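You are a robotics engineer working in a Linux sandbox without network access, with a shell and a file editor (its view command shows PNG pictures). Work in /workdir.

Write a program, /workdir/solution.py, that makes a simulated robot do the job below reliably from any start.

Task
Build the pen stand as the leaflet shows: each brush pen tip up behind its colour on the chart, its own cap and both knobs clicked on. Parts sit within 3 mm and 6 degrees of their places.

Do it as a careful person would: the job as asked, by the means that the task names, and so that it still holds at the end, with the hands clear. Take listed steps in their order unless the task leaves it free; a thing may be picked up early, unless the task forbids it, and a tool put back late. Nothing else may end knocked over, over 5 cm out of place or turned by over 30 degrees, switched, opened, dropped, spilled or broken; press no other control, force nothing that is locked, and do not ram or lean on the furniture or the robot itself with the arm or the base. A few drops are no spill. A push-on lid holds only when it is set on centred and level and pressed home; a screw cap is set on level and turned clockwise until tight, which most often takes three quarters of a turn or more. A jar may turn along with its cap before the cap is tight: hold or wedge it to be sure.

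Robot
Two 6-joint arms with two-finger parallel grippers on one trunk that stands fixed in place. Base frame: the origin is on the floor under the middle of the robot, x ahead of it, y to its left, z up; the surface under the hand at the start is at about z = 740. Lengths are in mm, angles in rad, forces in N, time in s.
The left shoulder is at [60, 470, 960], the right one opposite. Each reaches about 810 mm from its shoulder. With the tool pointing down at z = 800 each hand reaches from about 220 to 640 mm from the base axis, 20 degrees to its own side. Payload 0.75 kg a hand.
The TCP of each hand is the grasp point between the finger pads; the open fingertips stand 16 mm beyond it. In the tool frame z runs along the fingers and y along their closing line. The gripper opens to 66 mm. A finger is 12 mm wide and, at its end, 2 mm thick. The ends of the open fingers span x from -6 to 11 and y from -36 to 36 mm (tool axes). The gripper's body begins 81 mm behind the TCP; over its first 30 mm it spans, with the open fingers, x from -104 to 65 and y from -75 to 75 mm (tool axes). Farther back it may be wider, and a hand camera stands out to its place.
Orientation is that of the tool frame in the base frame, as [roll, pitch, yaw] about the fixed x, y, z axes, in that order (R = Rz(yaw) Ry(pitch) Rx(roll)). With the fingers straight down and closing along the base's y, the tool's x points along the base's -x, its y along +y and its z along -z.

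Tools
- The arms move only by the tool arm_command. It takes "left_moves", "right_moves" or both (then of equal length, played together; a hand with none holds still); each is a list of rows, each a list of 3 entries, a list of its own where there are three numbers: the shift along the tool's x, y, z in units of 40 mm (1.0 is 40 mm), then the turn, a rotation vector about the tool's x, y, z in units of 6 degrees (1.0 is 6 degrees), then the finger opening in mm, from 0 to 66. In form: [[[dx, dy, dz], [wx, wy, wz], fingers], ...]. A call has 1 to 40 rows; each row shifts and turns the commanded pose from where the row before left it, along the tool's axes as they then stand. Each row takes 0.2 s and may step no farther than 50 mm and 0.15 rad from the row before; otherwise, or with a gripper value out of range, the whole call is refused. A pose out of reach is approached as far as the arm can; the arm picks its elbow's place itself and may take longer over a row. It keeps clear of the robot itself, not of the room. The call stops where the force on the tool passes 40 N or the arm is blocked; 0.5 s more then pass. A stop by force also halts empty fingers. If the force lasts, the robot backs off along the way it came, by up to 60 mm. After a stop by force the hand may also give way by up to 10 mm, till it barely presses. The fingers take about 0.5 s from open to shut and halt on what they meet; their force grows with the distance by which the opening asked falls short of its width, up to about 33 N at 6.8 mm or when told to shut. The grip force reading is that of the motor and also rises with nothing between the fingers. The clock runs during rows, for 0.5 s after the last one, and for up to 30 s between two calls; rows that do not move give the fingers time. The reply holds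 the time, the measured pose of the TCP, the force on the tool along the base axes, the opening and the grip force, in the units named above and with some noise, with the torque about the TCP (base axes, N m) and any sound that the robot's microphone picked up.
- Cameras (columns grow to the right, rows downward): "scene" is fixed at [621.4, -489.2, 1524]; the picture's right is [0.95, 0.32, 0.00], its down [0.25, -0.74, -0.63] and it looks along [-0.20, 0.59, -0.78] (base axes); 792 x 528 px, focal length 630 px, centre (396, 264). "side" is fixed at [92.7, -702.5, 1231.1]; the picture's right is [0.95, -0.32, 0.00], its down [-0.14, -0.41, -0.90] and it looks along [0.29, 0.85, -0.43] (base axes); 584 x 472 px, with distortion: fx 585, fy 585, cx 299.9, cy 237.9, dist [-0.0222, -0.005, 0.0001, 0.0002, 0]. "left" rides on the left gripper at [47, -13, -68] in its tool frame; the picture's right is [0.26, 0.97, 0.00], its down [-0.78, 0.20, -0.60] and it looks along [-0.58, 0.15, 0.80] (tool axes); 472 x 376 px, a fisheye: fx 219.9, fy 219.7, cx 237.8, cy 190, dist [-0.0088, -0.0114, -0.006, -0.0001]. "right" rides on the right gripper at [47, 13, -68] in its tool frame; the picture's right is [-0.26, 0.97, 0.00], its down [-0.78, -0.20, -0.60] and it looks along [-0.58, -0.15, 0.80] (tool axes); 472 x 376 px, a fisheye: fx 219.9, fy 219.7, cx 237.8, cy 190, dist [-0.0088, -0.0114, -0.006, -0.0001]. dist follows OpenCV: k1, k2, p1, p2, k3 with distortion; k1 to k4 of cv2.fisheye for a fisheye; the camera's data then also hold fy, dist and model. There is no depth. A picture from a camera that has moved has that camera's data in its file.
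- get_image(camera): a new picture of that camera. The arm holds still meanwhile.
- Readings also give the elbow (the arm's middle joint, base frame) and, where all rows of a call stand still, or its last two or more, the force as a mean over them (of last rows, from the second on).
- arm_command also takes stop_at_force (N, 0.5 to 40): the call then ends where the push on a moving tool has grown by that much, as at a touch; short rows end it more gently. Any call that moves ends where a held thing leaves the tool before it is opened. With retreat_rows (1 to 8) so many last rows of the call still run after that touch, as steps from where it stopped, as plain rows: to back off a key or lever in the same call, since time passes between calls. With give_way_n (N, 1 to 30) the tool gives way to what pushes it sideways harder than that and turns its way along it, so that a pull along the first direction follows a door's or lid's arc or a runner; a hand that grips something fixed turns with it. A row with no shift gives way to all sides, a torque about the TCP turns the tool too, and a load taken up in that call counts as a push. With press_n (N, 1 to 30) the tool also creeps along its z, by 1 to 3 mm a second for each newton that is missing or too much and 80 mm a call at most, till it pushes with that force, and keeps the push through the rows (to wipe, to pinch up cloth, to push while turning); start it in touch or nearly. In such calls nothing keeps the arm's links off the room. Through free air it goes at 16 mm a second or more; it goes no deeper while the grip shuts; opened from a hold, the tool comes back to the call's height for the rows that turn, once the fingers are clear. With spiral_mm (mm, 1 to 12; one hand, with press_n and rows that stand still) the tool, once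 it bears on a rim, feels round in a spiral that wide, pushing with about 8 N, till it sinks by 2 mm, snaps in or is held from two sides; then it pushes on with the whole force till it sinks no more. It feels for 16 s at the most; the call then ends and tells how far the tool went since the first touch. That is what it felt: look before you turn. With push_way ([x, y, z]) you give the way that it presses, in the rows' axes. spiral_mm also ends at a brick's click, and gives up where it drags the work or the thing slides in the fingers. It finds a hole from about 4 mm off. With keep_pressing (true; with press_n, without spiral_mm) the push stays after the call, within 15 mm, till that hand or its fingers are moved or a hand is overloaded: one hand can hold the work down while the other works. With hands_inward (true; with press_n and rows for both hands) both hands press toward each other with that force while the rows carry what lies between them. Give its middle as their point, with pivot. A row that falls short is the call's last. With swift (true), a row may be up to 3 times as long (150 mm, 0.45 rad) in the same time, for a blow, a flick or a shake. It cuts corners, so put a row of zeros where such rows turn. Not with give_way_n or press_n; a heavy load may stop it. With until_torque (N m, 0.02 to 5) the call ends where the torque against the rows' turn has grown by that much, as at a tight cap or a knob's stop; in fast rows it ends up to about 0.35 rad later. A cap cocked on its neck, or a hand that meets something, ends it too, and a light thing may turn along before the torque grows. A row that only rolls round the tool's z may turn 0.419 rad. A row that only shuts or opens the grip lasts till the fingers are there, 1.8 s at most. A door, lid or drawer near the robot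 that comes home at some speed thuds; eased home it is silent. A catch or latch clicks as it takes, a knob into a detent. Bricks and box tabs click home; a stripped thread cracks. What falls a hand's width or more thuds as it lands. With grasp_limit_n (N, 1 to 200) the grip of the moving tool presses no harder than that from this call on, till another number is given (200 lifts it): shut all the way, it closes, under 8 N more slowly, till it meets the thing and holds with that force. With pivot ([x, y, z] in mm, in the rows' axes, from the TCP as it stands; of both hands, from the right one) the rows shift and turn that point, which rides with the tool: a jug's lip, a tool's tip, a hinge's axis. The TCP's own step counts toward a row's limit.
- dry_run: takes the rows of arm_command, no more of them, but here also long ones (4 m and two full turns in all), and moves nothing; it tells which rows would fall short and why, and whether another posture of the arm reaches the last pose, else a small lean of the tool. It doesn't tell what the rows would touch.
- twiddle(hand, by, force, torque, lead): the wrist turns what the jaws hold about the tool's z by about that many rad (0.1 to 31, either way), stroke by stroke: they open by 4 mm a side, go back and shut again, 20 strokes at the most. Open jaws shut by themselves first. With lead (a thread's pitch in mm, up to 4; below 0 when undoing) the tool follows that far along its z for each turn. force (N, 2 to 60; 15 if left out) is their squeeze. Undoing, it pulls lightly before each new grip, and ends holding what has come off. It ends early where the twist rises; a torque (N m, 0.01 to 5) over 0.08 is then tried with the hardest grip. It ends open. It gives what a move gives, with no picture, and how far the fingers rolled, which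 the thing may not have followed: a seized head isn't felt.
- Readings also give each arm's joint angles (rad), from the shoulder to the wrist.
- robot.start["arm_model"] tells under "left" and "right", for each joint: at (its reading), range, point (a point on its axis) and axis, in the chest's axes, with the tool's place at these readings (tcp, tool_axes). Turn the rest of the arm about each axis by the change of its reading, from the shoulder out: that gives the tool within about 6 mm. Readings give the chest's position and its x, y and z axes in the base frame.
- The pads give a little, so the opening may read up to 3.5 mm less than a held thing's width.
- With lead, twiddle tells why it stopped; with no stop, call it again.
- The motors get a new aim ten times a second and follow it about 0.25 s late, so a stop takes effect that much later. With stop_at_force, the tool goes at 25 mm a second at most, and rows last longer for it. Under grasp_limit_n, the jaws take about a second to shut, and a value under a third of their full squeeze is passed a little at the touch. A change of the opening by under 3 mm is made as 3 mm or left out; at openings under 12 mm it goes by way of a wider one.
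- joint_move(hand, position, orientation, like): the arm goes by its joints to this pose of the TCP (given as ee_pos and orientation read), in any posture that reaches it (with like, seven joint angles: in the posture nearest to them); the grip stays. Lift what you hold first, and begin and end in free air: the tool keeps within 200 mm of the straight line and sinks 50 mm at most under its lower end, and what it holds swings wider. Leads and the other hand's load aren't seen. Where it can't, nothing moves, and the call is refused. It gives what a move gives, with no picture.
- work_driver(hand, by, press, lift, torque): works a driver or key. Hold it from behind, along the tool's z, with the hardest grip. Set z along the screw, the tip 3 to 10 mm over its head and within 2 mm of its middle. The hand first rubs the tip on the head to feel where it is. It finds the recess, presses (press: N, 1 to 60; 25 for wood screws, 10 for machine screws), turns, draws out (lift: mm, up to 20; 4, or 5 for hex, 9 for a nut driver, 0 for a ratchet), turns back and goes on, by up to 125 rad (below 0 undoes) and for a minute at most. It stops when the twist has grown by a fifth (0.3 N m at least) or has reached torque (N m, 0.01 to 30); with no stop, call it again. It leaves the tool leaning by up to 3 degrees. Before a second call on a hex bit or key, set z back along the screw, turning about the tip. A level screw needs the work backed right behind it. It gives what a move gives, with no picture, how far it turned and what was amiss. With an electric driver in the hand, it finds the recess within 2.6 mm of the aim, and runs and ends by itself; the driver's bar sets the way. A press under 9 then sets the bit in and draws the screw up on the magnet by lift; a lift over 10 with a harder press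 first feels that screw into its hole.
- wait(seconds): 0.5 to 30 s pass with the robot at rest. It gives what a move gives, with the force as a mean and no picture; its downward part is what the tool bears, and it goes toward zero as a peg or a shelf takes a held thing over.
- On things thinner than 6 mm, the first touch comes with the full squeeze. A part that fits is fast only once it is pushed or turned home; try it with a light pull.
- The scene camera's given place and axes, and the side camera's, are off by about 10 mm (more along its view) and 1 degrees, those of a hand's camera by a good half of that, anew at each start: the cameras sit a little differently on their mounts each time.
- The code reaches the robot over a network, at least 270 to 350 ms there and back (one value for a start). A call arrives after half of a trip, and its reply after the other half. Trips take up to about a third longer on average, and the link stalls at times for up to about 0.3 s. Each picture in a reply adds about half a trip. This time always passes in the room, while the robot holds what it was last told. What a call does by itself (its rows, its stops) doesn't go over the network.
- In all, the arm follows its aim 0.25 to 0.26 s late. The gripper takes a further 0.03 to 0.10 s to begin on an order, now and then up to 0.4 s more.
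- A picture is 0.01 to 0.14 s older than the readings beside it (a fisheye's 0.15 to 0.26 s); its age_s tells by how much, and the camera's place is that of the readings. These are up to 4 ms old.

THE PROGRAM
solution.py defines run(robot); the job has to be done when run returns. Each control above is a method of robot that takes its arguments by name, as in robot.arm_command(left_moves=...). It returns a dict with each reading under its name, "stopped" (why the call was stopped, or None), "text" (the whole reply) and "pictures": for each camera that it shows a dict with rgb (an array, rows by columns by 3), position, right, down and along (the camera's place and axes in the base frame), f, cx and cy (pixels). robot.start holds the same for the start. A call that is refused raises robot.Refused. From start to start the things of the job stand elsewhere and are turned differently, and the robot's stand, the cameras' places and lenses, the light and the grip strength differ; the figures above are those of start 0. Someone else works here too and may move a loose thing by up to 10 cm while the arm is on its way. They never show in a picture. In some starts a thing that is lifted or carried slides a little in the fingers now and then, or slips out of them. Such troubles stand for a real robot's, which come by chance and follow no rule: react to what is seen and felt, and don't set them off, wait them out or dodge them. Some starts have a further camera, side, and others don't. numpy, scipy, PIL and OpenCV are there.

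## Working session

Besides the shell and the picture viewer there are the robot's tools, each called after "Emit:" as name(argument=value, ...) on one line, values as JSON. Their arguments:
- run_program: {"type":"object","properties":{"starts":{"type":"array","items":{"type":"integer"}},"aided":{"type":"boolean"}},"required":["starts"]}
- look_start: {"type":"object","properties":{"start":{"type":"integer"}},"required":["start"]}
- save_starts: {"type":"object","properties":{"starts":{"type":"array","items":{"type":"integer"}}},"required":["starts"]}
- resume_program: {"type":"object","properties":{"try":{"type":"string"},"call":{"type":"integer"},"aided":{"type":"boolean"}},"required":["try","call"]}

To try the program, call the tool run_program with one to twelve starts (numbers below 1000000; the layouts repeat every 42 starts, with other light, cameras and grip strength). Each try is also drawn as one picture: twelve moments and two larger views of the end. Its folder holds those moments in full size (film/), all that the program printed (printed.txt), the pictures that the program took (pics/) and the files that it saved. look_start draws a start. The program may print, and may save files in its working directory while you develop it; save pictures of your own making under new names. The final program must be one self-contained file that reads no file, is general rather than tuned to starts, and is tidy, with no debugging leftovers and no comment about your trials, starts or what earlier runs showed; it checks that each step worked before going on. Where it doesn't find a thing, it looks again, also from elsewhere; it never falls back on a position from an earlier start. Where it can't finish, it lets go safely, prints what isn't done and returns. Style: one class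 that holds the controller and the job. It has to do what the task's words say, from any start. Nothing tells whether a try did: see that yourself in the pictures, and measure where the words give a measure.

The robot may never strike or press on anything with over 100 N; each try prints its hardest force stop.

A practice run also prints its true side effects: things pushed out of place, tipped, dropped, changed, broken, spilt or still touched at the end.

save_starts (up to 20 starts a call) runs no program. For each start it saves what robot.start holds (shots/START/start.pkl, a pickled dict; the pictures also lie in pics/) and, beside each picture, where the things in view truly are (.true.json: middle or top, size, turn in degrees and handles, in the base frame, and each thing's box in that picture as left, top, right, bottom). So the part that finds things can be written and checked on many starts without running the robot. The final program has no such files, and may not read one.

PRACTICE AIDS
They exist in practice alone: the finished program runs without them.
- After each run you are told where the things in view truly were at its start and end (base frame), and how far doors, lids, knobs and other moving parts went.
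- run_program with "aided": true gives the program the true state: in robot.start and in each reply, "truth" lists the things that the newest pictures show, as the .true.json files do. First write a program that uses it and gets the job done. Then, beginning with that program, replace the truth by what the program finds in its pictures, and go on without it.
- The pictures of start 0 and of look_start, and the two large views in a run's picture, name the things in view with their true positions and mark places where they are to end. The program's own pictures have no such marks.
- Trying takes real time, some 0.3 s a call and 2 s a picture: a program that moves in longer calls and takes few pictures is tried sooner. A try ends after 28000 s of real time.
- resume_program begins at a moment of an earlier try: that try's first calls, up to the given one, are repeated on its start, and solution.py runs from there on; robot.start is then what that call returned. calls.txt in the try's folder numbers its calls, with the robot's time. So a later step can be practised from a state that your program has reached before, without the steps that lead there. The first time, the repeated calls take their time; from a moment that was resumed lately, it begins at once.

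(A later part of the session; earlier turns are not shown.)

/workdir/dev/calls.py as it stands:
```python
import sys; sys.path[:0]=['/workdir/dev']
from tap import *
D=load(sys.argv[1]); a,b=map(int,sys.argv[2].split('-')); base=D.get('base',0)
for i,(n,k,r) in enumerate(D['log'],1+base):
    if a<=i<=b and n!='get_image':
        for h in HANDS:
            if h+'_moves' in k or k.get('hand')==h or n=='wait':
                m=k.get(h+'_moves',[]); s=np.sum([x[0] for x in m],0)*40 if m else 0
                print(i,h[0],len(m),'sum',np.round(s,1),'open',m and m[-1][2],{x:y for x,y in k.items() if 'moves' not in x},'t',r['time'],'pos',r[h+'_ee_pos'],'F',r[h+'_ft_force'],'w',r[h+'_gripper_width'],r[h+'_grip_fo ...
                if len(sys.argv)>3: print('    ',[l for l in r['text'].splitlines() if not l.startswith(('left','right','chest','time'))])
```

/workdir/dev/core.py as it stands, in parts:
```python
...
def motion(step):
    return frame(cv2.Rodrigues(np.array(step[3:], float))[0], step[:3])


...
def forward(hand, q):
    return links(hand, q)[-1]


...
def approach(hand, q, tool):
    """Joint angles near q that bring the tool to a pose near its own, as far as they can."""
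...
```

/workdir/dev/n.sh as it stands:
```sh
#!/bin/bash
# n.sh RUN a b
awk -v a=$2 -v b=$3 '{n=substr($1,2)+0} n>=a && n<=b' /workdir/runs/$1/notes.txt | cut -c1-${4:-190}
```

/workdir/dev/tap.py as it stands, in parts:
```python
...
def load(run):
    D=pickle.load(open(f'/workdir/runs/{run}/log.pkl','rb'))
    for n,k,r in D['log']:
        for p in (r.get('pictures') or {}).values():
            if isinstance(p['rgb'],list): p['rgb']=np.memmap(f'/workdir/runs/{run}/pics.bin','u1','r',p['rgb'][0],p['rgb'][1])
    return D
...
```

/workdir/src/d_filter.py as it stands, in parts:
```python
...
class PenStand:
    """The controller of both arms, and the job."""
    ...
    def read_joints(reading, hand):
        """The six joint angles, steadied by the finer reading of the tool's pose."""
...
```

Emit:
run_program(starts=[3,28], aided=true)

```text
start 3: the program ran to its end; ended at 1554 s after 774 calls; force stops 0; side effects: none; picture: runs/026_start3/film.png
truly, at the start (base frame, mm): pen stand foot middle [506.0, 37.0, 752.0], turned 88.0 degrees; pillar middle [407.0, -459.0, 776.0], turned 147.0 degrees; pillar middle [480.0, -313.0, 776.0], turned 28.0 degrees; pen deck middle [416.0, -286.0, 756.0], turned -82.0 degrees; colour chart middle [601.0, 168.0, 765.0], turned -85.0 degrees; red brush pen middle [357.0, 60.0, 759.0], turned -90.0 degrees; orange brush pen middle [357.0, 168.0, 759.0], turned -90.0 degrees; yellow brush pen middle [357.0, -13.0, 759.0], turned -90.0 degrees; green brush pen middle [357.0, 132.0, 759.0], turned -90.0 degrees; blue brush pen middle [357.0, 203.0, 759.0], turned -90.0 degrees; purple brush pen middle [357.0, 23.0, 759.0], turned -90.0 degrees; pink brush pen middle [357.0, 95.0, 759.0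], turned -90.0 degrees; pillar knob middle [533.0, -327.0, 765.0], turned -60.0 degrees; pillar knob middle [563.0, -379.0, 765.0], turned -60.0 degrees; red brush pen cap middle [318.0, -230.0, 768.0], turned -84.0 degrees; orange brush pen cap middle [331.0, -349.0, 768.0], turned -84.0 degrees
truly, at the end (base frame, mm): pen stand foot middle [506.0, 37.0, 752.0], turned 88.0 degrees; pillar middle [494.0, -93.0, 787.0], turned 177.0 degrees; pillar middle [501.0, 167.0, 787.0], turned 55.0 degrees; pen deck middle [497.0, 37.0, 808.0], turned 88.0 degrees; colour chart middle [582.0, 168.0, 749.0], turned -88.0 degrees; red brush pen middle [495.0, -58.0, 818.0], turned -102.0 degrees; orange brush pen middle [496.0, -26.0, 818.0], turned -102.0 degrees; yellow brush pen middle [497.0, 5.0, 818.0], turned -86.0 degrees; green brush pen middle [498.0, 37.0, 818.0], turned -125.0 degrees; blue brush pen middle [499.0, 69.0, 818.0], turned -35.0 degrees; purple brush pen middle [499.0, 101.0, 818.0], turned -67.0 degrees; pink brush pen middle [500.0, 133.0, 818.0], turned -80.0 degrees; pillar knob middle [501.0, 167.0, 821.0], turned -9.0 degrees; pillar knob middle [494.0, -93.0, 821.0], turned -23.0 degrees; red brush pen cap middle [495.0, -58.0, 878.0], turned -154.0 degrees; orange brush pen cap middle [496.0, -26.0, 878.0], turned -127.0 degrees
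259 the chart slid in the fingers
Trouble: no grip takes the chart to its place.
274 the chart is not where it should be
Trouble: the chart is not to be seen.
Not in place: chart
calls 774 real 2313 robot 1792 cpu 517 MB 456

start 28: the program ran to its end; ended at 1480 s after 748 calls; force stops 0; side effects: none; picture: runs/026_start28/film.png
truly, at the start (base frame, mm): pen stand foot middle [528.0, 8.0, 752.0], turned -89.0 degrees; pillar middle [682.0, -211.0, 776.0], turned -43.0 degrees; pillar middle [430.0, 61.0, 776.0], turned 59.0 degrees; pen deck middle [404.0, -191.0, 756.0], turned -85.0 degrees; colour chart middle [607.0, 214.0, 765.0], turned -89.0 degrees; red brush pen middle [371.0, 210.0, 759.0], turned -92.0 degrees; orange brush pen middle [375.0, 318.0, 759.0], turned -92.0 degrees; yellow brush pen middle [368.0, 137.0, 759.0], turned -92.0 degrees; green brush pen middle [374.0, 282.0, 759.0], turned -92.0 degrees; blue brush pen middle [376.0, 353.0, 759.0], turned -92.0 degrees; purple brush pen middle [370.0, 173.0, 759.0], turned -92.0 degrees; pink brush pen middle [372.0, 245.0, 759.0], turned -92.0 degrees; pillar knob middle [491.0, -228.0, 765.0], turned -61.0 degrees; pillar knob middle [520.0, -280.0, 765.0], turned -61.0 degrees; red brush pen cap middle [307.0, -97.0, 768.0], turned -88.0 degrees; orange brush pen cap middle [319.0, -203.0, 758.0], turned -101.0 degrees
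truly, at the end (base frame, mm): pen stand foot middle [528.0, 8.0, 752.0], turned -89.0 degrees; pillar middle [538.0, -122.0, 787.0], turned -3.0 degrees; pillar middle [533.0, 138.0, 787.0], turned 80.0 degrees; pen deck middle [536.0, 8.0, 808.0], turned 91.0 degrees; colour chart middle [502.0, 8.0, 770.0], turned -89.0 degrees; red brush pen middle [534.0, 103.0, 818.0], turned 179.0 degrees; orange brush pen middle [535.0, 71.0, 818.0], turned -83.0 degrees; yellow brush pen middle [535.0, 39.0, 818.0], turned -86.0 degrees; green brush pen middle [536.0, 7.0, 818.0], turned -100.0 degrees; blue brush pen middle [537.0, -24.0, 818.0], turned -100.0 degrees; purple brush pen middle [538.0, -56.0, 818.0], turned -118.0 degrees; pink brush pen middle [538.0, -88.0, 818.0], turned -124.0 degrees; pillar knob middle [533.0, 138.0, 821.0], turned -1.0 degrees; pillar knob middle [538.0, -122.0, 821.0], turned -10.0 degrees; red brush pen cap middle [534.0, 103.0, 878.0], turned -9.0 degrees; orange brush pen cap middle [535.0, 71.0, 878.0], turned -149.0 degrees
528 the left hand does not get to the red cap
The pen stand is built.
calls 748 real 1938 robot 1790 cpu 148 MB 409
```

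View /workdir/runs/026_start28/film.png

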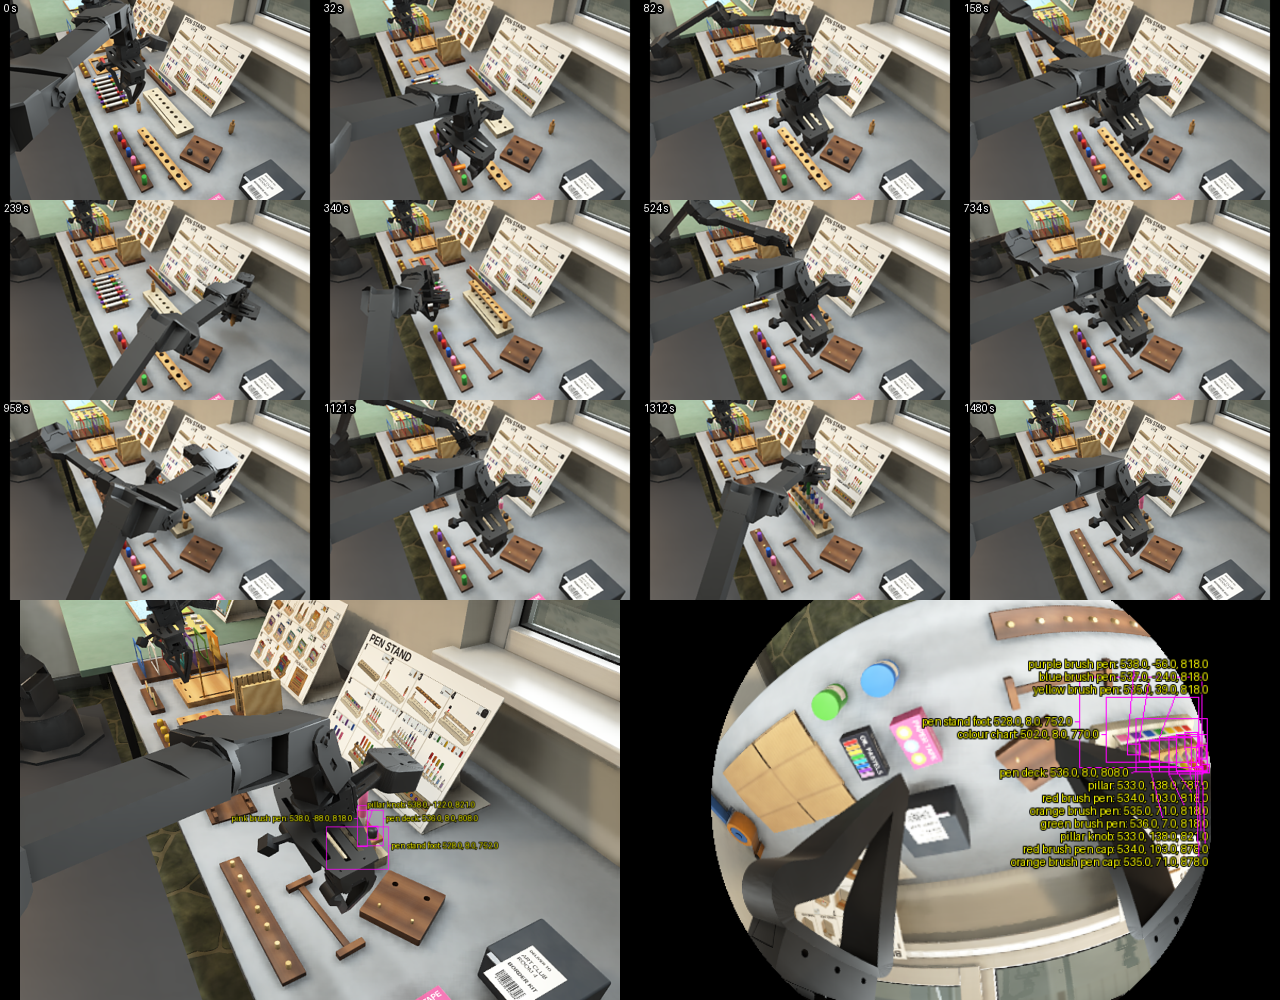

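```bash
cd /workdir && dev/n.sh 026_start3 225 300 170
```

```text
[225]  track r 1.00 0.67 [0.83, 0.78, 0.71, 0.66] [0.5 -0.0 -0.9 -0.1 -0.3 -0.0] doubt 0.62 w 17.40 true [494, -93, 843] t0 est [499.3 -92.6 843.2]
[230]   above [-0.3 -1.6 -3.2 -0.4 -0.0 -0.1] F [9.0 8.4 0.4]
[231]   down [-0.7 0.0 9.7 -0.0 0.2 -0.2] F [-3.6 -2.4 0.9]
[232]   down [-1.0 -0.1 6.2 -0.2 0.3 -0.1] F [-4.9 -3.9 0.4]
[233]   down [0.6 0.8 3.4 0.2 -0.1 -0.0] F [9.6 6.7 -0.1]
[234]   down [1.7 1.6 3.6 0.4 -0.3 -0.0] F [-7.8 -5.6 6.5]
[236]   down [1.1 0.9 2.2 0.0 0.2 -0.0] F [-0.2 -0.6 -0.4]
[237]    TEXT ['heard: snap']
[238]   down [1.4 0.6 -0.7 -0.8 0.9 -0.0] F [-9.3 -7.3 -2.3]
[243]  seated r knob 1.00 0.97 True true [494, -93, 821] t0 est [499.3 -92.8 821.0]
[245]  seated r knob 1.00 0.99 True true [494, -93, 821] t0 est [499.6 -92.9 820.6]
[248]  seated l knob 1.00 1.00 True true [494, -93, 821] t0 est [499.5 -92.9 820.8]
[248] === done knob 498
[248] plan chart take  left grip 0.00 [30.5 0.0 44.0] lean 18.42 q [35.0 63.0 38.0 -13.0 65.0 -46.0] gape 16 cost 10.20
[250]  look l chart 0.96 true [601, 168, 765] t0 est [605.4 168.5 766.3]
[252]  look l chart 0.94 true [601, 168, 765] t0 est [605.5 168.6 766.3]
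[257]  track l [0.65, 0.67, 0.59] [-1.8 0.7 -0.6 0.7 0.1 -0.0] doubt 2.63 w 1.90 true [604, 168, 802] t18 est [608.9 169.6 802.6]
[257] plan chart put GOAL left grip 0.72 [32.3 -0.1 44.6] lean 17.76 q [34.0 61.0 37.0 17.0 75.0 120.0] gape 16 cost 16.48
[259]  track l 1.00 0.64 [0.5] [-13.6 0.7 -12.6 0.7 21.4 -0.3] doubt 7.55 w 1.90 true [538, 45, 843] t18 est [541.4 35.5 836.8]
[259] TROUBLE the chart slid in the fingers
[262]  track l 1.00 0.87 [] [-13.6 0.7 -12.6 0.7 21.4 -0.3] doubt 8.16 w 1.90 true [601, 167, 800] t22 est [605.2 168.5 790.5]
[264]  track l 1.00 0.80 [] [-13.6 0.7 -12.6 0.7 21.4 -0.3] doubt 8.75 w 1.90 true [598, 166, 792] t17 est [602.6 164.6 779.4]
[265]   down [-1.7 -3.8 1.6 -0.2 0.0 -0.2] F [-2.4 -0.7 2.7]
[266]   down [-1.4 -3.1 -4.7 -0.1 -0.1 -0.1] F [4.0 -2.7 2.6]
[267]   down [-1.6 -3.2 -5.4 -0.1 -0.0 -0.2] F [-8.8 2.7 2.7]
[270] plan chart take  left grip 16.00 [95.1 -0.0 43.0] lean 24.53 q [36.0 67.0 32.0 0.0 56.0 128.0] gape 16 cost 10.34
[272]  look l chart 0.76 true [582, 168, 749] t67 est [599.5 167.4 766.0]
[274]  look l chart 0.41 true [582, 168, 749] t67 est [599.5 167.4 766.0]
[274] TROUBLE the chart is not where it should be
[280]  find chart 3 0.00
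```

```bash
cd /workdir && cat dev/looks.py; python3 dev/looks.py 026_start3 252,257,259,262 2
```

```text
import sys,glob,cv2; sys.path.insert(0,'/workdir'); import util
run=sys.argv[1]; fs=sorted(glob.glob(f'/workdir/runs/{run}/look_*.jpg'))
if len(sys.argv)>2:
    want=[int(a) for a in sys.argv[2].split(',')]; fs=[min(fs,key=lambda f:abs(int(f[-8:-4])-w)) for w in want]
n=int(sys.argv[3]) if len(sys.argv)>3 else 3
ims=[cv2.imread(f)[...,::-1] for f in fs]; k=min(1,1700/(n*ims[0].shape[1]))
util.grid('a',[cv2.resize(i,None,fx=k,fy=k,interpolation=cv2.INTER_AREA) for i in ims],n)
```

View /workdir/v/a.png

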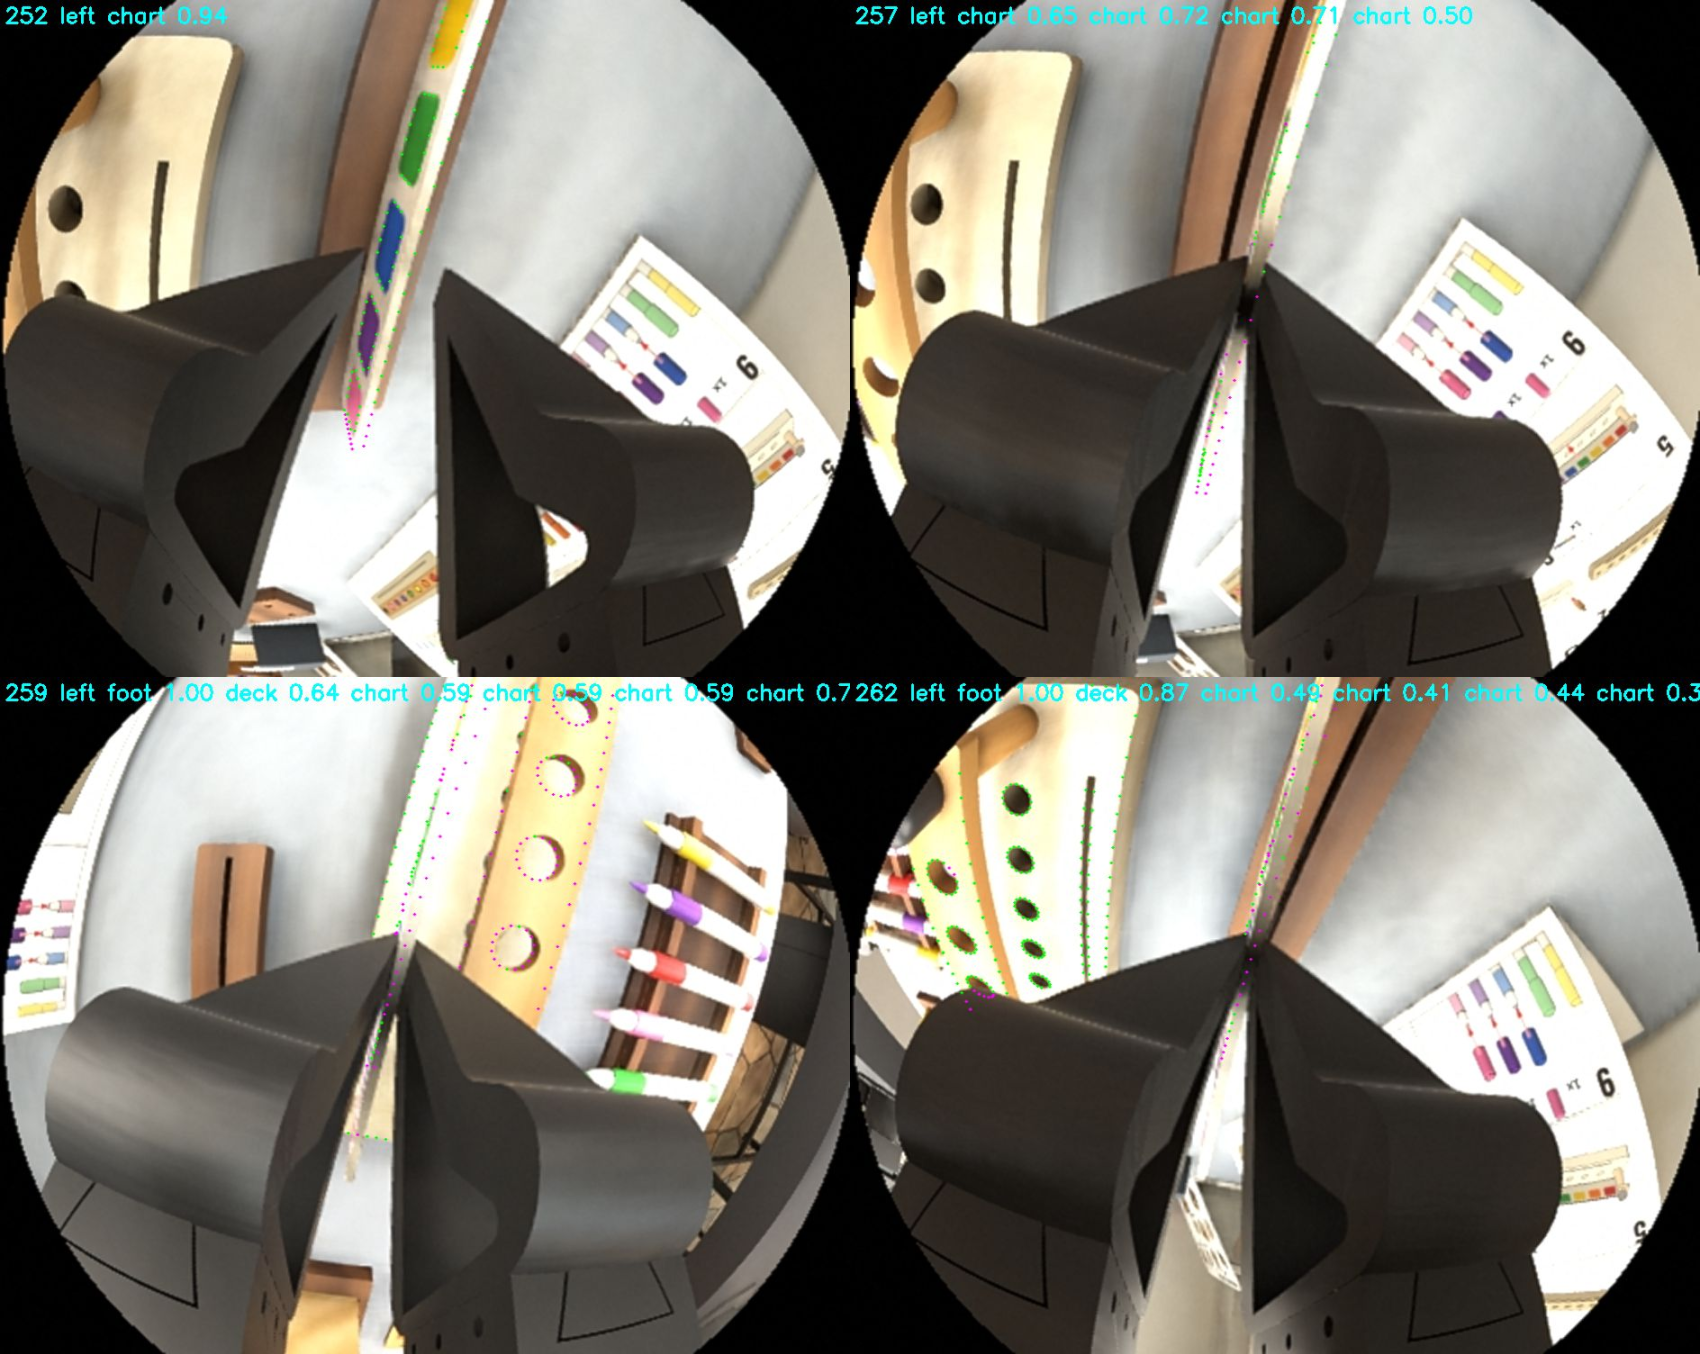

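```bash
cd /workdir && for r in 022_start14 022_start24 022_start27 022_start6 026_start28; do echo $r; awk '/plan chart/{p=1} p&&/plan chart|track|seated|TROU|above|felt/{print} /done chart/{p=0}' runs/$r/notes.txt | cut -c1-175; done; grep -c . runs/026_start28/notes.txt; grep -v -E "track|down|above|look |plan|TEXT|seated|done" runs/026_start28/notes.txt | cut -c1-150 | head -40
```

```text
022_start14
[264] plan chart take  left grip 0.00 [-97.5 0.0 40.0] lean 0.50 q [10.0 45.0 73.0 -1.0 62.0 -72.0] gape 16 cost 0.58
[273]  track l [0.93] [-0.8 0.1 0.5 0.1 0.1 0.0] doubt 2.68 w 2.00 true [587, 293, 805] t0 est [587.3 287.9 806.0]
[273] plan chart put GOAL left grip 0.12 [-96.7 0.0 39.4] lean 3.54 q [42.0 37.0 86.0 -0.0 53.0 -44.0] gape 6 cost 1.49
[275]  track l 0.97 0.83 [0.93] [-0.9 0.2 0.3 0.2 0.1 0.1] doubt 2.22 w 2.00 true [432, 42, 815] t4 est [429.1 37.9 816.4]
[277]  track l 0.91 0.90 [0.93] [-0.9 0.3 0.2 0.3 0.2 0.1] doubt 2.22 w 2.00 true [434, 44, 800] t4 est [431.3 39.8 801.2]
[279]  track r 0.97 0.98 [0.96] [-0.7 0.5 0.5 0.5 -0.0 0.1] doubt 0.53 w 2.00 true [433, 45, 799] t4 est [431.1 40.3 799.9]
[280]   above [0.2 -0.2 0.3 0.1 -0.3 -0.0] F [-2.2 2.5 0.0]
[289] seated chart True [0.0 -0.1 -0.1] [0.2 -0.2 0.0] False
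022_start24
[205] plan chart take  left grip 0.00 [-97.5 0.0 40.0] lean 4.33 q [10.0 65.0 34.0 -2.0 77.0 -79.0] gape 16 cost 1.84
[219]  track l [0.62] [0.9 0.2 2.4 0.1 -0.3 0.1] doubt 2.30 w 1.80 true [662, 269, 810] t4 est [661.8 272.9 810.5]
[219] plan chart put GOAL left grip 0.31 [-98.2 0.1 38.1] lean 3.63 q [30.0 49.0 64.0 1.0 64.0 -65.0] gape 6 cost 2.19
[221]  track l 1.00 0.83 [] [0.9 0.2 2.4 0.1 -0.3 0.2] doubt 3.58 w 1.80 true [533, 91, 816] t5 est [532.4 94.4 815.8]
[223]  track l 0.98 0.93 [0.6, 0.57] [1.2 0.1 4.0 0.0 -1.1 0.1] doubt 2.44 w 1.80 true [537, 92, 802] t5 est [537.0 95.1 803.2]
[225]  track r 0.99 0.00 [0.92] [1.9 0.2 4.8 0.1 -1.4 0.1] doubt 0.60 w 1.80 true [538, 92, 802] t5 est [537.5 94.0 804.0]
[230]   above [-0.2 0.1 1.1 0.1 -0.2 -0.2] F [-5.7 3.2 0.4]
[234]  track l 1.00 1.00 [0.65, 0.62, 0.52, 0.48] [2.1 0.7 5.6 0.1 -1.8 0.3] doubt 1.66 w 1.80 true [535, 90, 777] t4 est [534.8 92.2 779.1]
[234]   felt [0.8 -2.6 -5.1 -1.1 -0.1 0.2] F [-1.1 0.4 4.4]
[240] seated chart True [-0.1 0.3 -7.6] [-1.3 1.2 0.3] False
022_start27
[209] plan chart take  left grip 0.00 [-97.5 0.0 44.0] lean 0.96 q [17.0 46.0 72.0 -1.0 62.0 -76.0] gape 16 cost 0.57
[219]  track l [0.86, 0.95] [0.3 0.1 -1.3 0.1 0.1 0.0] doubt 2.69 w 1.90 true [562, 220, 808] t2 est [563.4 222.9 807.2]
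[219] plan chart put GOAL left grip 0.16 [-97.9 -0.1 45.0] lean 3.76 q [40.0 35.0 88.0 0.0 53.0 -49.0] gape 6 cost 1.24
[221]  track l 1.00 0.73 [1.0] [0.3 0.2 -1.2 0.2 0.1 0.0] doubt 2.25 w 1.90 true [433, 56, 816] t5 est [433.8 58.0 816.3]
[223]  track l 0.91 0.68 [1.0] [0.4 0.2 -1.2 0.2 0.0 0.0] doubt 2.22 w 1.90 true [435, 58, 803] t5 est [435.5 59.9 802.5]
[225]  track r 0.93 0.92 [0.9] [0.6 0.2 0.1 0.2 -0.4 0.0] doubt 0.58 w 1.90 true [434, 59, 801] t5 est [435.3 60.4 802.6]
[226]   above [0.2 0.3 0.2 0.2 -0.3 0.0] F [-3.1 3.0 0.7]
[235] seated chart True [-0.0 0.3 1.3] [-0.7 0.1 -0.1] False
022_start6
026_start28
[244] plan chart take  left grip 0.00 [-97.5 0.0 40.0] lean 0.81 q [17.0 54.0 56.0 -0.0 70.0 -72.0] gape 16 cost 0.64
[256]  track l [0.86, 0.95] [-3.4 -0.1 0.3 -0.0 -0.4 -0.0] doubt 2.57 w 1.80 true [606, 215, 801] t0 est [600.9 219.2 800.9]
[256] plan chart put GOAL left grip 0.43 [-93.8 -0.0 40.4] lean 3.83 q [41.0 52.0 57.0 -0.0 67.0 -48.0] gape 6 cost 1.72
[258]  track l 1.00 0.87 [0.81, 0.74, 0.66] [0.2 0.1 0.3 0.2 -0.2 -0.0] doubt 2.44 w 1.80 true [497, -2, 809] t3 est [492.7 -2.3 812.5]
[260]  track l 0.91 0.89 [0.86, 0.81, 0.74, 0.66] [0.2 0.1 0.1 0.3 -0.0 -0.0] doubt 2.39 w 1.80 true [499, 4, 792] t3 est [494.5 3.8 795.9]
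[262]  track r 0.84 0.93 [0.93] [-0.6 0.7 -2.8 0.7 1.7 0.2] doubt 0.51 w 1.80 true [499, 5, 791] t2 est [494.8 4.1 791.9]
[267]   above [-0.6 -1.0 0.0 -0.0 0.1 -0.1] F [3.6 -3.0 -2.6]
[275]  seated l chart 0.93 0.97 0.54 False true [502, 8, 770] t0 est [497.8 6.8 770.5]
[278]  seated l chart 0.91 0.91 0.67 False true [502, 8, 770] t0 est [497.4 6.9 771.1]
[281]  seated r chart 0.91 0.91 0.89 False true [502, 8, 770] t0 est [497.4 6.5 770.9]
403
[56] found orange cap 1.07
[75]   felt [4.8 -2.5 12.6 -0.2 -0.5 1.0] F [-0.5 0.6 6.0]
[115]   felt [0.4 2.0 -1.4 0.5 -0.1 0.3] F [0.6 -0.1 5.6]
[237] push 14 True [0.2 -1.9 -0.7]
[333]   felt [0.2 -0.7 -0.9 -0.6 0.5 -0.6] F [-1.7 1.9 4.2]
[358]   felt [2.2 1.0 -0.1 0.3 -4.2 0.4] F [-0.7 1.9 5.8]
[475]   felt [0.6 1.1 10.7 -0.6 -0.5 -0.0] F [0.8 -1.4 1.1]
[487]   felt [-0.4 -0.3 10.8 -0.3 -0.7 -0.2] F [-1.0 1.4 1.3]
[497]   felt [6.4 -0.7 11.1 -0.3 0.0 -0.2] F [-1.2 2.3 1.7]
[511]   felt [-1.5 -0.2 1.1 -0.5 -0.5 -0.0] F [-0.5 0.2 1.3]
[528] TROUBLE the left hand does not get to the red cap
[561]  end l orange cap 0.39 1.00
[564]  end r orange cap 0.44 1.00
[566]  end r orange cap 0.44 0.96
[566] odds 2.50
```

```bash
cd /workdir && dev/n.sh 026_start28 452 540 165 | grep -v TEXT; dev/n.sh 026_start28 466 512 | grep TEXT
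```

```text
[453]  look l pink pen 0.98 true [372, 250, 759] t90 est [367.5 249.7 756.8]
[455]  look l pink pen 0.9 true [372, 250, 759] t90 est [367.6 249.8 756.8]
[461]  track l [0.99] [-0.8 -0.1 -1.1 -0.5 -0.1 0.0] doubt 1.70 w 12.60 true [373, 251, 795] t90 est [368.1 250.8 793.1]
[461] plan pink pen put GOAL left grip 77.91 [-9.3 -0.5 80.8] lean 78.05 q [62.0 73.0 41.0 -95.0 47.0 110.0] gape 10 cost 2.68
[463]  track l 0.00 0.00 [0.89] [-0.6 -0.2 -1.1 -0.5 -0.2 0.0] doubt 1.47 w 12.60 true [532, -88, 898] t1 est [529.5 -89.0 899.9]
[465]  track l 0.00 0.00 [0.82, 0.78, 0.7, 0.59] [-0.6 -0.2 -1.1 -0.5 -0.3 0.0] doubt 1.45 w 12.60 true [535, -87, 885] t1 est [532.3 -87.4 886.6]
[467]  track r 0.99 0.91 [0.73, 0.8, 0.71, 0.67] [-1.4 0.1 -2.2 -0.1 -1.4 0.0] doubt 0.76 w 12.60 true [536, -87, 886] t1 est [530.7 -86.5 885.4]
[469]   above [-0.5 0.4 -1.7 -0.1 0.4 0.1] F [-3.7 7.1 1.6]
[470]   down [-0.2 1.0 60.5 0.2 0.1 0.2] F [-2.5 6.3 2.0]
[471]   down [-0.0 -0.8 56.0 -0.3 0.0 0.1] F [0.8 -2.0 0.4]
[472]   down [-1.1 0.1 16.4 -0.0 0.3 0.0] F [-3.7 6.8 2.7]
[473]   down [-0.5 -0.2 15.4 -0.5 -0.1 -0.0] F [1.8 -1.5 1.2]
[475]  track l 0.00 0.00 [0.76, 0.74, 0.67, 0.62] [0.0 0.1 -1.8 -0.1 -1.9 0.0] doubt 1.67 w 12.60 true [537, -87, 830] t1 est [532.8 -87.3 830.3]
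[475]   felt [0.6 1.1 10.7 -0.6 -0.5 -0.0] F [0.8 -1.4 1.1]
[476]   down [0.3 -0.2 12.6 -0.2 -0.3 -0.0] F [-3.4 6.1 2.9]
[478]  track l 0.00 0.97 [0.65, 0.77, 0.69, 0.61] [-1.2 -0.9 0.5 -0.0 -3.3 0.0] doubt 0.97 w 12.60 true [537, -87, 846] t1 est [529.7 -88.0 848.9]
[480]  track r 0.98 0.94 [0.82, 0.78, 0.7, 0.63] [-1.2 -1.0 0.1 -0.1 -2.2 0.0] doubt 0.41 w 12.60 true [537, -87, 847] t1 est [531.8 -88.1 849.0]
[484]   above [0.0 0.2 1.3 -0.1 0.1 0.2] F [-3.5 7.9 2.7]
[485]   down [0.4 -1.0 18.5 -0.3 -0.2 -0.1] F [-1.8 4.0 2.9]
[487]  track l 0.00 0.00 [0.67, 0.57, 0.49] [-1.5 -0.7 0.9 -0.0 -2.7 0.0] doubt 1.62 w 12.60 true [538, -87, 827] t1 est [531.3 -88.0 830.3]
[487]   felt [-0.4 -0.3 10.8 -0.3 -0.7 -0.2] F [-1.0 1.4 1.3]
[488]   down [-0.2 0.2 10.4 -0.3 -0.7 -0.2] F [-0.1 -0.3 1.2]
[490]  track l 0.00 0.95 [0.72, 0.66, 0.59, 0.65] [2.1 -0.6 -0.1 -0.1 -4.8 0.0] doubt 0.98 w 12.60 true [535, -86, 843] t2 est [530.1 -86.8 844.6]
[492]  track r 1.00 1.00 [0.83, 0.79, 0.71, 0.64] [1.0 -0.8 -0.7 -0.3 -3.5 -0.0] doubt 0.46 w 12.60 true [536, -86, 844] t2 est [530.7 -86.3 844.4]
[493]   above [0.5 1.5 8.1 -0.2 -1.0 -0.3] F [-3.4 7.0 2.5]
[494]   down [0.4 0.8 22.7 -0.3 -0.8 -0.2] F [-3.8 7.5 3.0]
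[495]   down [0.4 0.9 22.7 -0.3 -0.8 -0.2] F [-0.8 1.3 0.7]
[497]  track l 0.00 0.00 [0.84] [6.6 1.0 1.0 -0.6 -2.6 -0.0] doubt 1.57 w 12.60 true [537, -88, 828] t1 est [538.8 -87.9 830.7]
[497]   felt [6.4 -0.7 11.1 -0.3 0.0 -0.2] F [-1.2 2.3 1.7]
[498]   down [5.3 0.2 11.4 -0.5 -0.2 0.4] F [5.0 -7.9 -5.2]
[500]  track l 0.90 0.00 [0.76, 0.71, 0.63, 0.55] [6.9 0.2 0.1 -1.0 -3.6 -0.0] doubt 1.43 w 12.60 true [535, -87, 830] t2 est [536.2 -86.7 831.4]
[502]  track r 0.97 0.80 [0.84] [3.4 0.5 -2.0 -0.7 -5.1 0.0] doubt 0.90 w 12.60 true [536, -87, 832] t2 est [530.8 -86.1 831.1]
[505]   above [-0.4 -0.4 -1.3 -0.0 0.0 -0.1] F [5.2 -10.7 -4.8]
[506]   down [1.3 -2.7 11.9 -0.2 -0.2 -0.2] F [-2.5 4.7 0.7]
[507]   down [0.3 -1.3 8.4 -0.3 -0.0 -0.0] F [7.0 -10.6 -4.0]
[508]   down [-0.2 -1.1 3.5 -0.3 -0.1 -0.0] F [0.3 0.2 2.2]
[509]   down [0.5 -1.2 4.9 -0.3 -0.1 0.0] F [-4.9 6.9 3.3]
[511]  track l 0.00 0.00 [0.73, 0.74, 0.7, 0.54] [2.0 -1.6 -3.0 -0.6 -5.4 0.0] doubt 1.81 w 12.60 true [537, -87, 822] t1 est [530.2 -87.6 820.6]
[511]   felt [-1.5 -0.2 1.1 -0.5 -0.5 -0.0] F [-0.5 0.2 1.3]
[512]   down [0.0 -0.0 0.8 -0.5 -0.5 -0.0] F [-0.5 1.2 1.4]
[517]  seated l pink pen 0.92 0.57 False true [537, -88, 819] t0 est [535.9 -89.6 818.2]
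[517] === done pink pen 1067
[517] plan red cap take  left grip 15.00 [0.9 0.0 30.4] lean 14.79 q [66.0 57.0 52.0 2.0 56.0 -10.0] gape 16 cost 0.59
[523]  look l red cap 1.0 true [307, -97, 768] t0 est [302.5 -97.9 767.8]
[525]  look l red cap 0.96 true [307, -97, 768] t0 est [302.5 -98.4 767.8]
[528] TROUBLE the left hand does not get to the red cap
[529] plan red cap take  left grip 27.00 [-0.5 0.0 30.5] lean 26.93 q [60.0 58.0 53.0 28.0 57.0 -73.0] gape 16 cost 1.04
[531]  look l red cap 0.99 true [307, -97, 768] t0 est [301.8 -99.1 767.7]
[533]  look l red cap 0.92 true [307, -97, 768] t0 est [301.6 -99.3 767.6]
[540]  track l [0.93] [-2.0 0.5 0.7 0.3 0.2 -0.0] doubt 1.56 w 15.50 true [307, -97, 806] t0 est [301.7 -98.4 804.1]
[540] plan red cap put GOAL left grip 27.18 [1.4 -0.3 29.8] lean 27.35 q [37.0 35.0 75.0 5.0 43.0 -9.0] gape 16 cost 0.60
```

```bash
cd /workdir && python3 dev/calls.py 026_start28 523-530 | cut -c1-200; grep -E "felt|TROU|push|odds|find|found" runs/026_start3/notes.txt | cut -c1-140
```

```text
524 l 5 sum [13.2 -3.7 51.9] open 33 {} t 1083.8 pos [301.4, -97.6, 795.7] F [-3.0, 3.6, 1.7] w 32.8 0.1 
526 l 4 sum [-12.6   2.1 -20.8] open 33 {} t 1086.1 pos [302.4, -97.7, 797.4] F [0.2, -1.6, -2.8] w 32.8 0.0 
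527 l 5 sum [11.4 -2.1 38. ] open 33 {} t 1088.0 pos [303.8, -102.0, 776.8] F [-2.8, 6.7, 1.4] w 32.8 0.1 
528 l 2 sum [ -5.2  -1.  -14.3] open 33 {} t 1089.2 pos [302.8, -100.8, 775.5] F [5.2, -9.3, -2.4] w 32.8 0.1 
529 l 5 sum [-13.7   3.2 -40.3] open 33 {} t 1091.2 pos [302.8, -101.0, 814.7] F [0.1, -1.5, -3.4] w 32.8 0.1 
530 l 8 sum [ 15.    8.  -15.4] open 47 {} t 1095.0 pos [312.3, -85.4, 829.1] F [4.7, -8.3, -1.5] w 46.4 0.0 
[56] found orange pen 0.99 pink pen 1.05
[259] TROUBLE the chart slid in the fingers
[274] TROUBLE the chart is not where it should be
[280]  find chart 3 0.00
[318]  find chart 21 0.00
[318]  find chart 21 0.00
[629] odds 1.49
[683]   felt [8.2 7.9 -0.3 2.4 -1.9 -0.8] F [-0.5 -1.0 5.6]
```

```bash
cd /workdir && dev/n.sh 026_start3 662 712 165; python3 dev/calls.py 026_start3 676-684 | cut -c1-200
```

```text
[663]  look r blue cap 0.88 
[669]  track r [0.81, 0.75, 0.72, 0.61] [1.0 -0.3 -0.3 -0.2 -0.1 -0.0] doubt 1.76 w 15.20 
[669] plan blue cap put GOAL right grip 37.88 [-5.1 0.2 39.7] lean 38.17 q [46.0 56.0 39.0 21.0 53.0 -36.0] gape 16 cost 1.50
[671]  track r 0.92 0.42 [0.84, 0.79, 0.72, 0.62] [1.4 -0.3 -0.6 -0.1 -0.2 -0.0] doubt 1.03 w 15.20 
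[673]  track r 1.00 0.48 [0.78, 0.7, 0.63, 0.54] [1.6 -0.4 -0.7 -0.1 -0.2 0.0] doubt 0.95 w 15.20 
[678]   above [6.0 0.8 6.2 0.5 -1.1 0.2] F [3.6 2.7 -1.6]
[679]   down [2.0 0.9 17.3 0.6 -0.7 0.4] F [6.3 5.9 -1.2]
[680]   down [-2.0 -1.1 9.6 -0.3 0.2 -0.1] F [0.9 0.7 2.3]
[681]   down [1.4 3.3 11.5 0.8 -0.8 0.1] F [-6.8 -6.1 0.2]
[682]    TEXT ['the right tool went since the first touch: [3.8, 1.1, -0.7]']
[683]  track r 1.00 0.15 [0.81, 0.78, 0.71, 0.63] [1.7 -0.3 -1.1 -0.0 -0.2 0.0] doubt 1.23 w 15.20 
[683]   felt [8.2 7.9 -0.3 2.4 -1.9 -0.8] F [-0.5 -1.0 5.6]
[684]   down [-0.4 0.6 0.3 0.2 -0.4 0.7] F [4.4 4.6 -1.9]
[685]    TEXT ['heard: snap']
[686]   down [-4.6 -2.4 -0.9 -0.3 -0.8 2.2] F [3.6 2.6 1.3]
[691]  seated r blue cap 0.66 0.51 True 
[694]  seated r blue cap 0.72 0.62 True 
[697]  seated l blue cap 0.84 0.83 True 
[697] === done blue cap 1405
[697] plan purple cap take  left grip 38.00 [-1.7 0.0 30.3] lean 37.25 q [67.0 67.0 38.0 8.0 38.0 -12.0] gape 16 cost 1.40
[699]  look l purple cap 1.0 
[701]  look l purple cap 0.94 
[705]  track l [0.71, 0.7, 0.66, 0.61] [0.5 -0.0 1.3 -0.1 -0.5 -0.0] doubt 1.26 w 15.20 
[705] plan purple cap put GOAL left grip 37.53 [-2.0 -0.1 29.0] lean 37.26 q [29.0 38.0 74.0 40.0 56.0 -82.0] gape 16 cost 0.87
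[707]  track l 1.00 0.88 [0.68, 0.66, 0.57, 0.55] [0.4 0.0 1.4 -0.1 -0.5 -0.0] doubt 0.85 w 15.20 
[709]  track l 0.99 0.91 [0.69, 0.66, 0.6, 0.59] [0.3 0.0 1.4 -0.1 -0.5 -0.0] doubt 0.75 w 15.20 
[710]   above [-0.6 -0.2 -0.0 -0.1 0.3 0.0] F [-0.9 0.9 2.1]
[711]   down [-0.0 -0.6 12.5 -0.2 0.0 -0.2] F [1.8 0.6 1.3]
[712]   down [0.3 0.1 9.7 0.1 -0.1 -0.2] F [-0.2 0.2 1.9]
676 r 2 sum [-0.6 -1.3 -1.7] open 0.0 {} t 1353.0 pos [503.9, 55.1, 940.3] F [5.1, 4.0, -0.8] w 15.2 31.8 
677 r 4 sum [24.1  2.4 23.3] open 0.0 {} t 1354.7 pos [499.8, 54.1, 930.3] F [0.0, 0.8, 2.4] w 15.2 32.6 
678 r 4 sum [-26.7  -5.7 -27.9] open 0.0 {} t 1356.4 pos [507.0, 54.8, 942.1] F [3.6, 2.7, -1.6] w 15.2 32.1 
679 r 4 sum [11.5  5.1 15.7] open 0.0 {} t 1358.0 pos [503.8, 55.0, 924.4] F [6.3, 5.9, -1.2] w 15.2 32.7 
680 r 4 sum [24.5  1.6 22.7] open 0.0 {} t 1360.0 pos [500.6, 53.8, 916.9] F [0.9, 0.7, 2.3] w 15.2 32.6 
681 r 2 sum [-9.1 -6.6 -3.2] open 0.0 {} t 1361.4 pos [503.5, 57.2, 918.5] F [-6.8, -6.1, 0.2] w 15.2 32.3 
682 r 2 sum [ 0. -0.  0.] open 0.0 {'press_n': 4, 'spiral_mm': 3, 'push_way': [0.6310511887183664, 0.008449551282046996, 0.7756951735703068]} t 1380.0 pos [510.5, 60.3, 906.8] F [6.6, 5.1, 8.6] w 15.2
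684 r 4 sum [-15.8   4.6 -24.7] open 0.0 {} t 1382.5 pos [502.3, 54.9, 908.1] F [4.4, 4.6, -1.9] w 15.2 31.8 
```

```bash
cd /workdir && cat dev/at.py | head -30; for r in 026_start3 026_start28; do grep above runs/$r/notes.txt | awk '{gsub(/[\[\]]/,""); printf "%s:(%s %s %s) ", $1,$3,$4,$5} END{print ""}'; done
```

```text
import sys; sys.path[:0]=['/workdir/dev']
from exp import *
def at(run,call):
    D=load(run); rp=Replay(D); ps=Dev(rp); ps.seen=[]; ps.shown=[]; ps.log=lambda *a:0; base=D.get('base',0)
    n,hand,b,arms=max([s for s in D['seen'] if s[0]<=call],key=lambda s:s[0]); ps.unflat(b)
    for h,(w,k) in arms.items(): ps.arms[h].width=w; ps.arms[h].holds=ps.nodes[k] if k else None
    ps.reading=[r for n,k,r in D['log'][:call-base] if 'left_ee_pos' in r][-1]; ps.adopt(ps.reading)
    try: ps.furniture=list(pickle.load(open(f'/workdir/runs/{run}/snaps.pkl','rb')).values())[-1]['furniture']
    except Exception: ps.furnish()
    return ps,D
def gaps(ps,hand,lim=12):
    body=ps.moving_solid(hand); T=ps.pose(ps.arms[hand].tool); out=[]
    things=[(p.name,p.shape.solid,ps.pose(p)) for p in ps.parts if p.local is not None and p is not ps.arms[hand].holds]+[(f'furn{i}',*x) for i,x in enumerate(ps.furniture)]
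    for name,b,P in things:
        sc=gather([(b,P)]); cl=apply(T,body.cloud); d=distance(cl,sc); g=min(d.min(),distance(apply(inv(T),sc.cloud),body).min())
        if g<lim: out.append(f'{name} {g:.1f} {f(body.cloud[d.argmin()])}')
    cl=apply(T,body.cloud); print(hand,'tcp',f(T[:3,3]),'y',T[:3,1].round(2),'z',T[:3,2].round(2),'table',f(cl[:,2].min()-TABLE),f(body.cloud[cl[:,2].argmin()]),out)
if __name__=='__main__':
    for c in sys.argv[3:]:
        ps,D=at(sys.argv[1],int(c)); gaps(ps,sys.argv[2])
73:(-0.1 0.0 0.2) 100:(-0.7 -0.3 -0.9) 129:(1.7 -0.7 1.9) 152:(-0.1 -0.4 -1.2) 196:(-0.7 -0.1 0.3) 230:(-0.3 -1.6 -3.2) 334:(-0.2 -0.3 -0.7) 364:(0.6 -1.6 2.5) 394:(-0.2 -0.8 -0.9) 423:(-0.3 0.0 -1.0) 450:(-0.0 0.3 -0.7) 482:(-0.0 0.1 0.1) 511:(-0.1 -0.4 0.2) 542:(-0.3 -0.6 -0.4) 576:(0.5 0.4 -0.2) 605:(0.0 -0.4 -1.7) 648:(-0.2 0.7 0.2) 678:(6.0 0.8 6.2) 710:(-0.6 -0.2 -0.0) 760:(-0.6 0.3 0.7) 
72:(-0.6 0.2 -0.6) 82:(0.4 -1.3 0.4) 111:(-0.8 -0.5 -1.7) 135:(0.1 0.3 0.4) 182:(0.2 -0.5 -1.6) 207:(0.6 -0.3 0.8) 267:(-0.6 -1.0 0.0) 296:(-1.3 0.5 -3.7) 325:(-0.1 0.4 -1.9) 353:(0.1 -0.5 1.6) 382:(-0.1 -0.5 -0.6) 408:(-0.8 2.0 -5.0) 438:(0.2 0.1 -0.3) 469:(-0.5 0.4 -1.7) 484:(0.0 0.2 1.3) 493:(0.5 1.5 8.1) 505:(-0.4 -0.4 -1.3) 546:(0.6 -0.6 -0.3) 585:(0.3 0.2 -0.1) 615:(0.4 -0.7 1.0) 647:(0.4 -0.6 -0.5) 676:(-0.2 -0.4 0.0) 701:(-0.8 0.0 -0.5) 730:(0.7 -0.2 1.8) 
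```

```bash
cd /workdir && cat > dev/jj.py <<'E'
import sys; sys.path[:0]=['/workdir/dev']
from exp import *
run,hand,a,b=sys.argv[1],sys.argv[2],int(sys.argv[3]),int(sys.argv[4])
D=load(run); q0=None; aim=None
for i,(n,k,r) in enumerate(D['log'],1+D.get('base',0)):
    if i<a-1 or i>b or n!='arm_command' or hand+'_moves' not in k: 
        if 'left_ee_pos' in r and i<=b: q0=PenStand.read_joints(r,hand)
        continue
    q=PenStand.read_joints(r,hand)
    if aim is None: aim=q0.copy()
    last=aim.copy(); ex=[]
    for s,w,_ in k[hand+'_moves']:
        T=forward(hand,aim)@motion(np.r_[np.array(s)*40,radians(np.array(w)*6)]); aim=approach(hand,approach(hand,aim,T),T)
    print(i,len(k[hand+'_moves']),'daim',np.degrees(aim-last).round(2),'dq',np.degrees(q-q0).round(2)); q0=q
E
python3 dev/jj.py 026_start3 right 672 681; python3 dev/jj.py 026_start28 left 404 409;  python3 dev/jj.py 026_start28 left 524 528
```

```text
672 3 daim [-0.17 -2.98  5.7   0.77 -4.15 -1.88] dq [-0.2  -0.27  2.7   0.44 -2.28 -0.94]
674 3 daim [ 0.12 -0.62  1.95  0.42 -1.57 -0.99] dq [ 0.04 -0.7   3.11 -0.12 -2.24 -0.84]
675 2 daim [ 0.04 -0.4   0.43  0.35 -0.4  -0.37] dq [-0.   -0.44  0.66  0.92 -0.59 -0.85]
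676 2 daim [ 0.04 -0.4   0.42 -0.62 -0.4   0.46] dq [ 0.08 -1.4   2.34 -0.34 -1.58 -0.12]
677 4 daim [-0.15  2.54  0.29  0.62  1.11  0.47] dq [0.06 0.55 0.36 0.3  0.83 0.3 ]
678 4 daim [-0.17 -2.53 -1.01 -0.54 -1.02 -0.95] dq [-0.28  0.16 -1.98 -0.36 -0.14 -0.5 ]
679 4 daim [ 0.37 -0.41  4.5   1.33 -3.52 -1.3 ] dq [ 0.14 -0.9   5.14  1.31 -3.74 -1.74]
680 4 daim [ 0.    2.54  0.1  -0.41  0.95  0.79] dq [ 0.19 -0.02  1.03 -0.35  0.02  0.87]
681 2 daim [-0.26  0.15 -0.85  0.64 -1.81 -1.19] dq [ 0.    0.26 -0.26  0.6  -1.33 -0.97]
403 30 daim [ 45.06  27.14 -54.38 -77.06 -10.99  84.72] dq [ 44.99  26.44 -54.32 -78.32 -10.53  84.65]
405 2 daim [-0.33  1.24 -0.11 -0.61 -0.6   1.54] dq [-0.3   0.98  0.16 -0.65 -0.62  1.84]
407 2 daim [ 0.36  0.5  -0.05 -0.2  -0.15  0.45] dq [ 0.02  1.01 -0.32 -0.06 -0.21  0.01]
408 3 daim [-0.   -1.95  0.68 -0.04  0.21  0.06] dq [ 0.07 -0.18  0.22  0.    0.19 -0.01]
409 3 daim [-0.08  2.52 -0.6  -0.63 -0.43  1.18] dq [ 0.02  0.53 -0.17 -0.39 -0.24  0.81]
524 5 daim [ 0.07  5.44 -0.12  0.75 -4.13 -0.62] dq [ 0.03  3.54 -0.01  0.65 -4.28 -0.87]
526 4 daim [ 0.01 -1.95 -0.48 -0.24  0.36  0.35] dq [-0.02 -0.07 -0.18 -0.24  0.19  0.49]
527 5 daim [ 0.05  4.64 -1.47  0.3  -1.76 -0.23] dq [ 0.01  3.11 -2.06  0.12 -1.02  0.02]
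528 2 daim [ 0.12 -2.    1.12  0.03 -0.08 -0.07] dq [ 0.04 -0.1   0.43 -0.   -0.13 -0.15]
```

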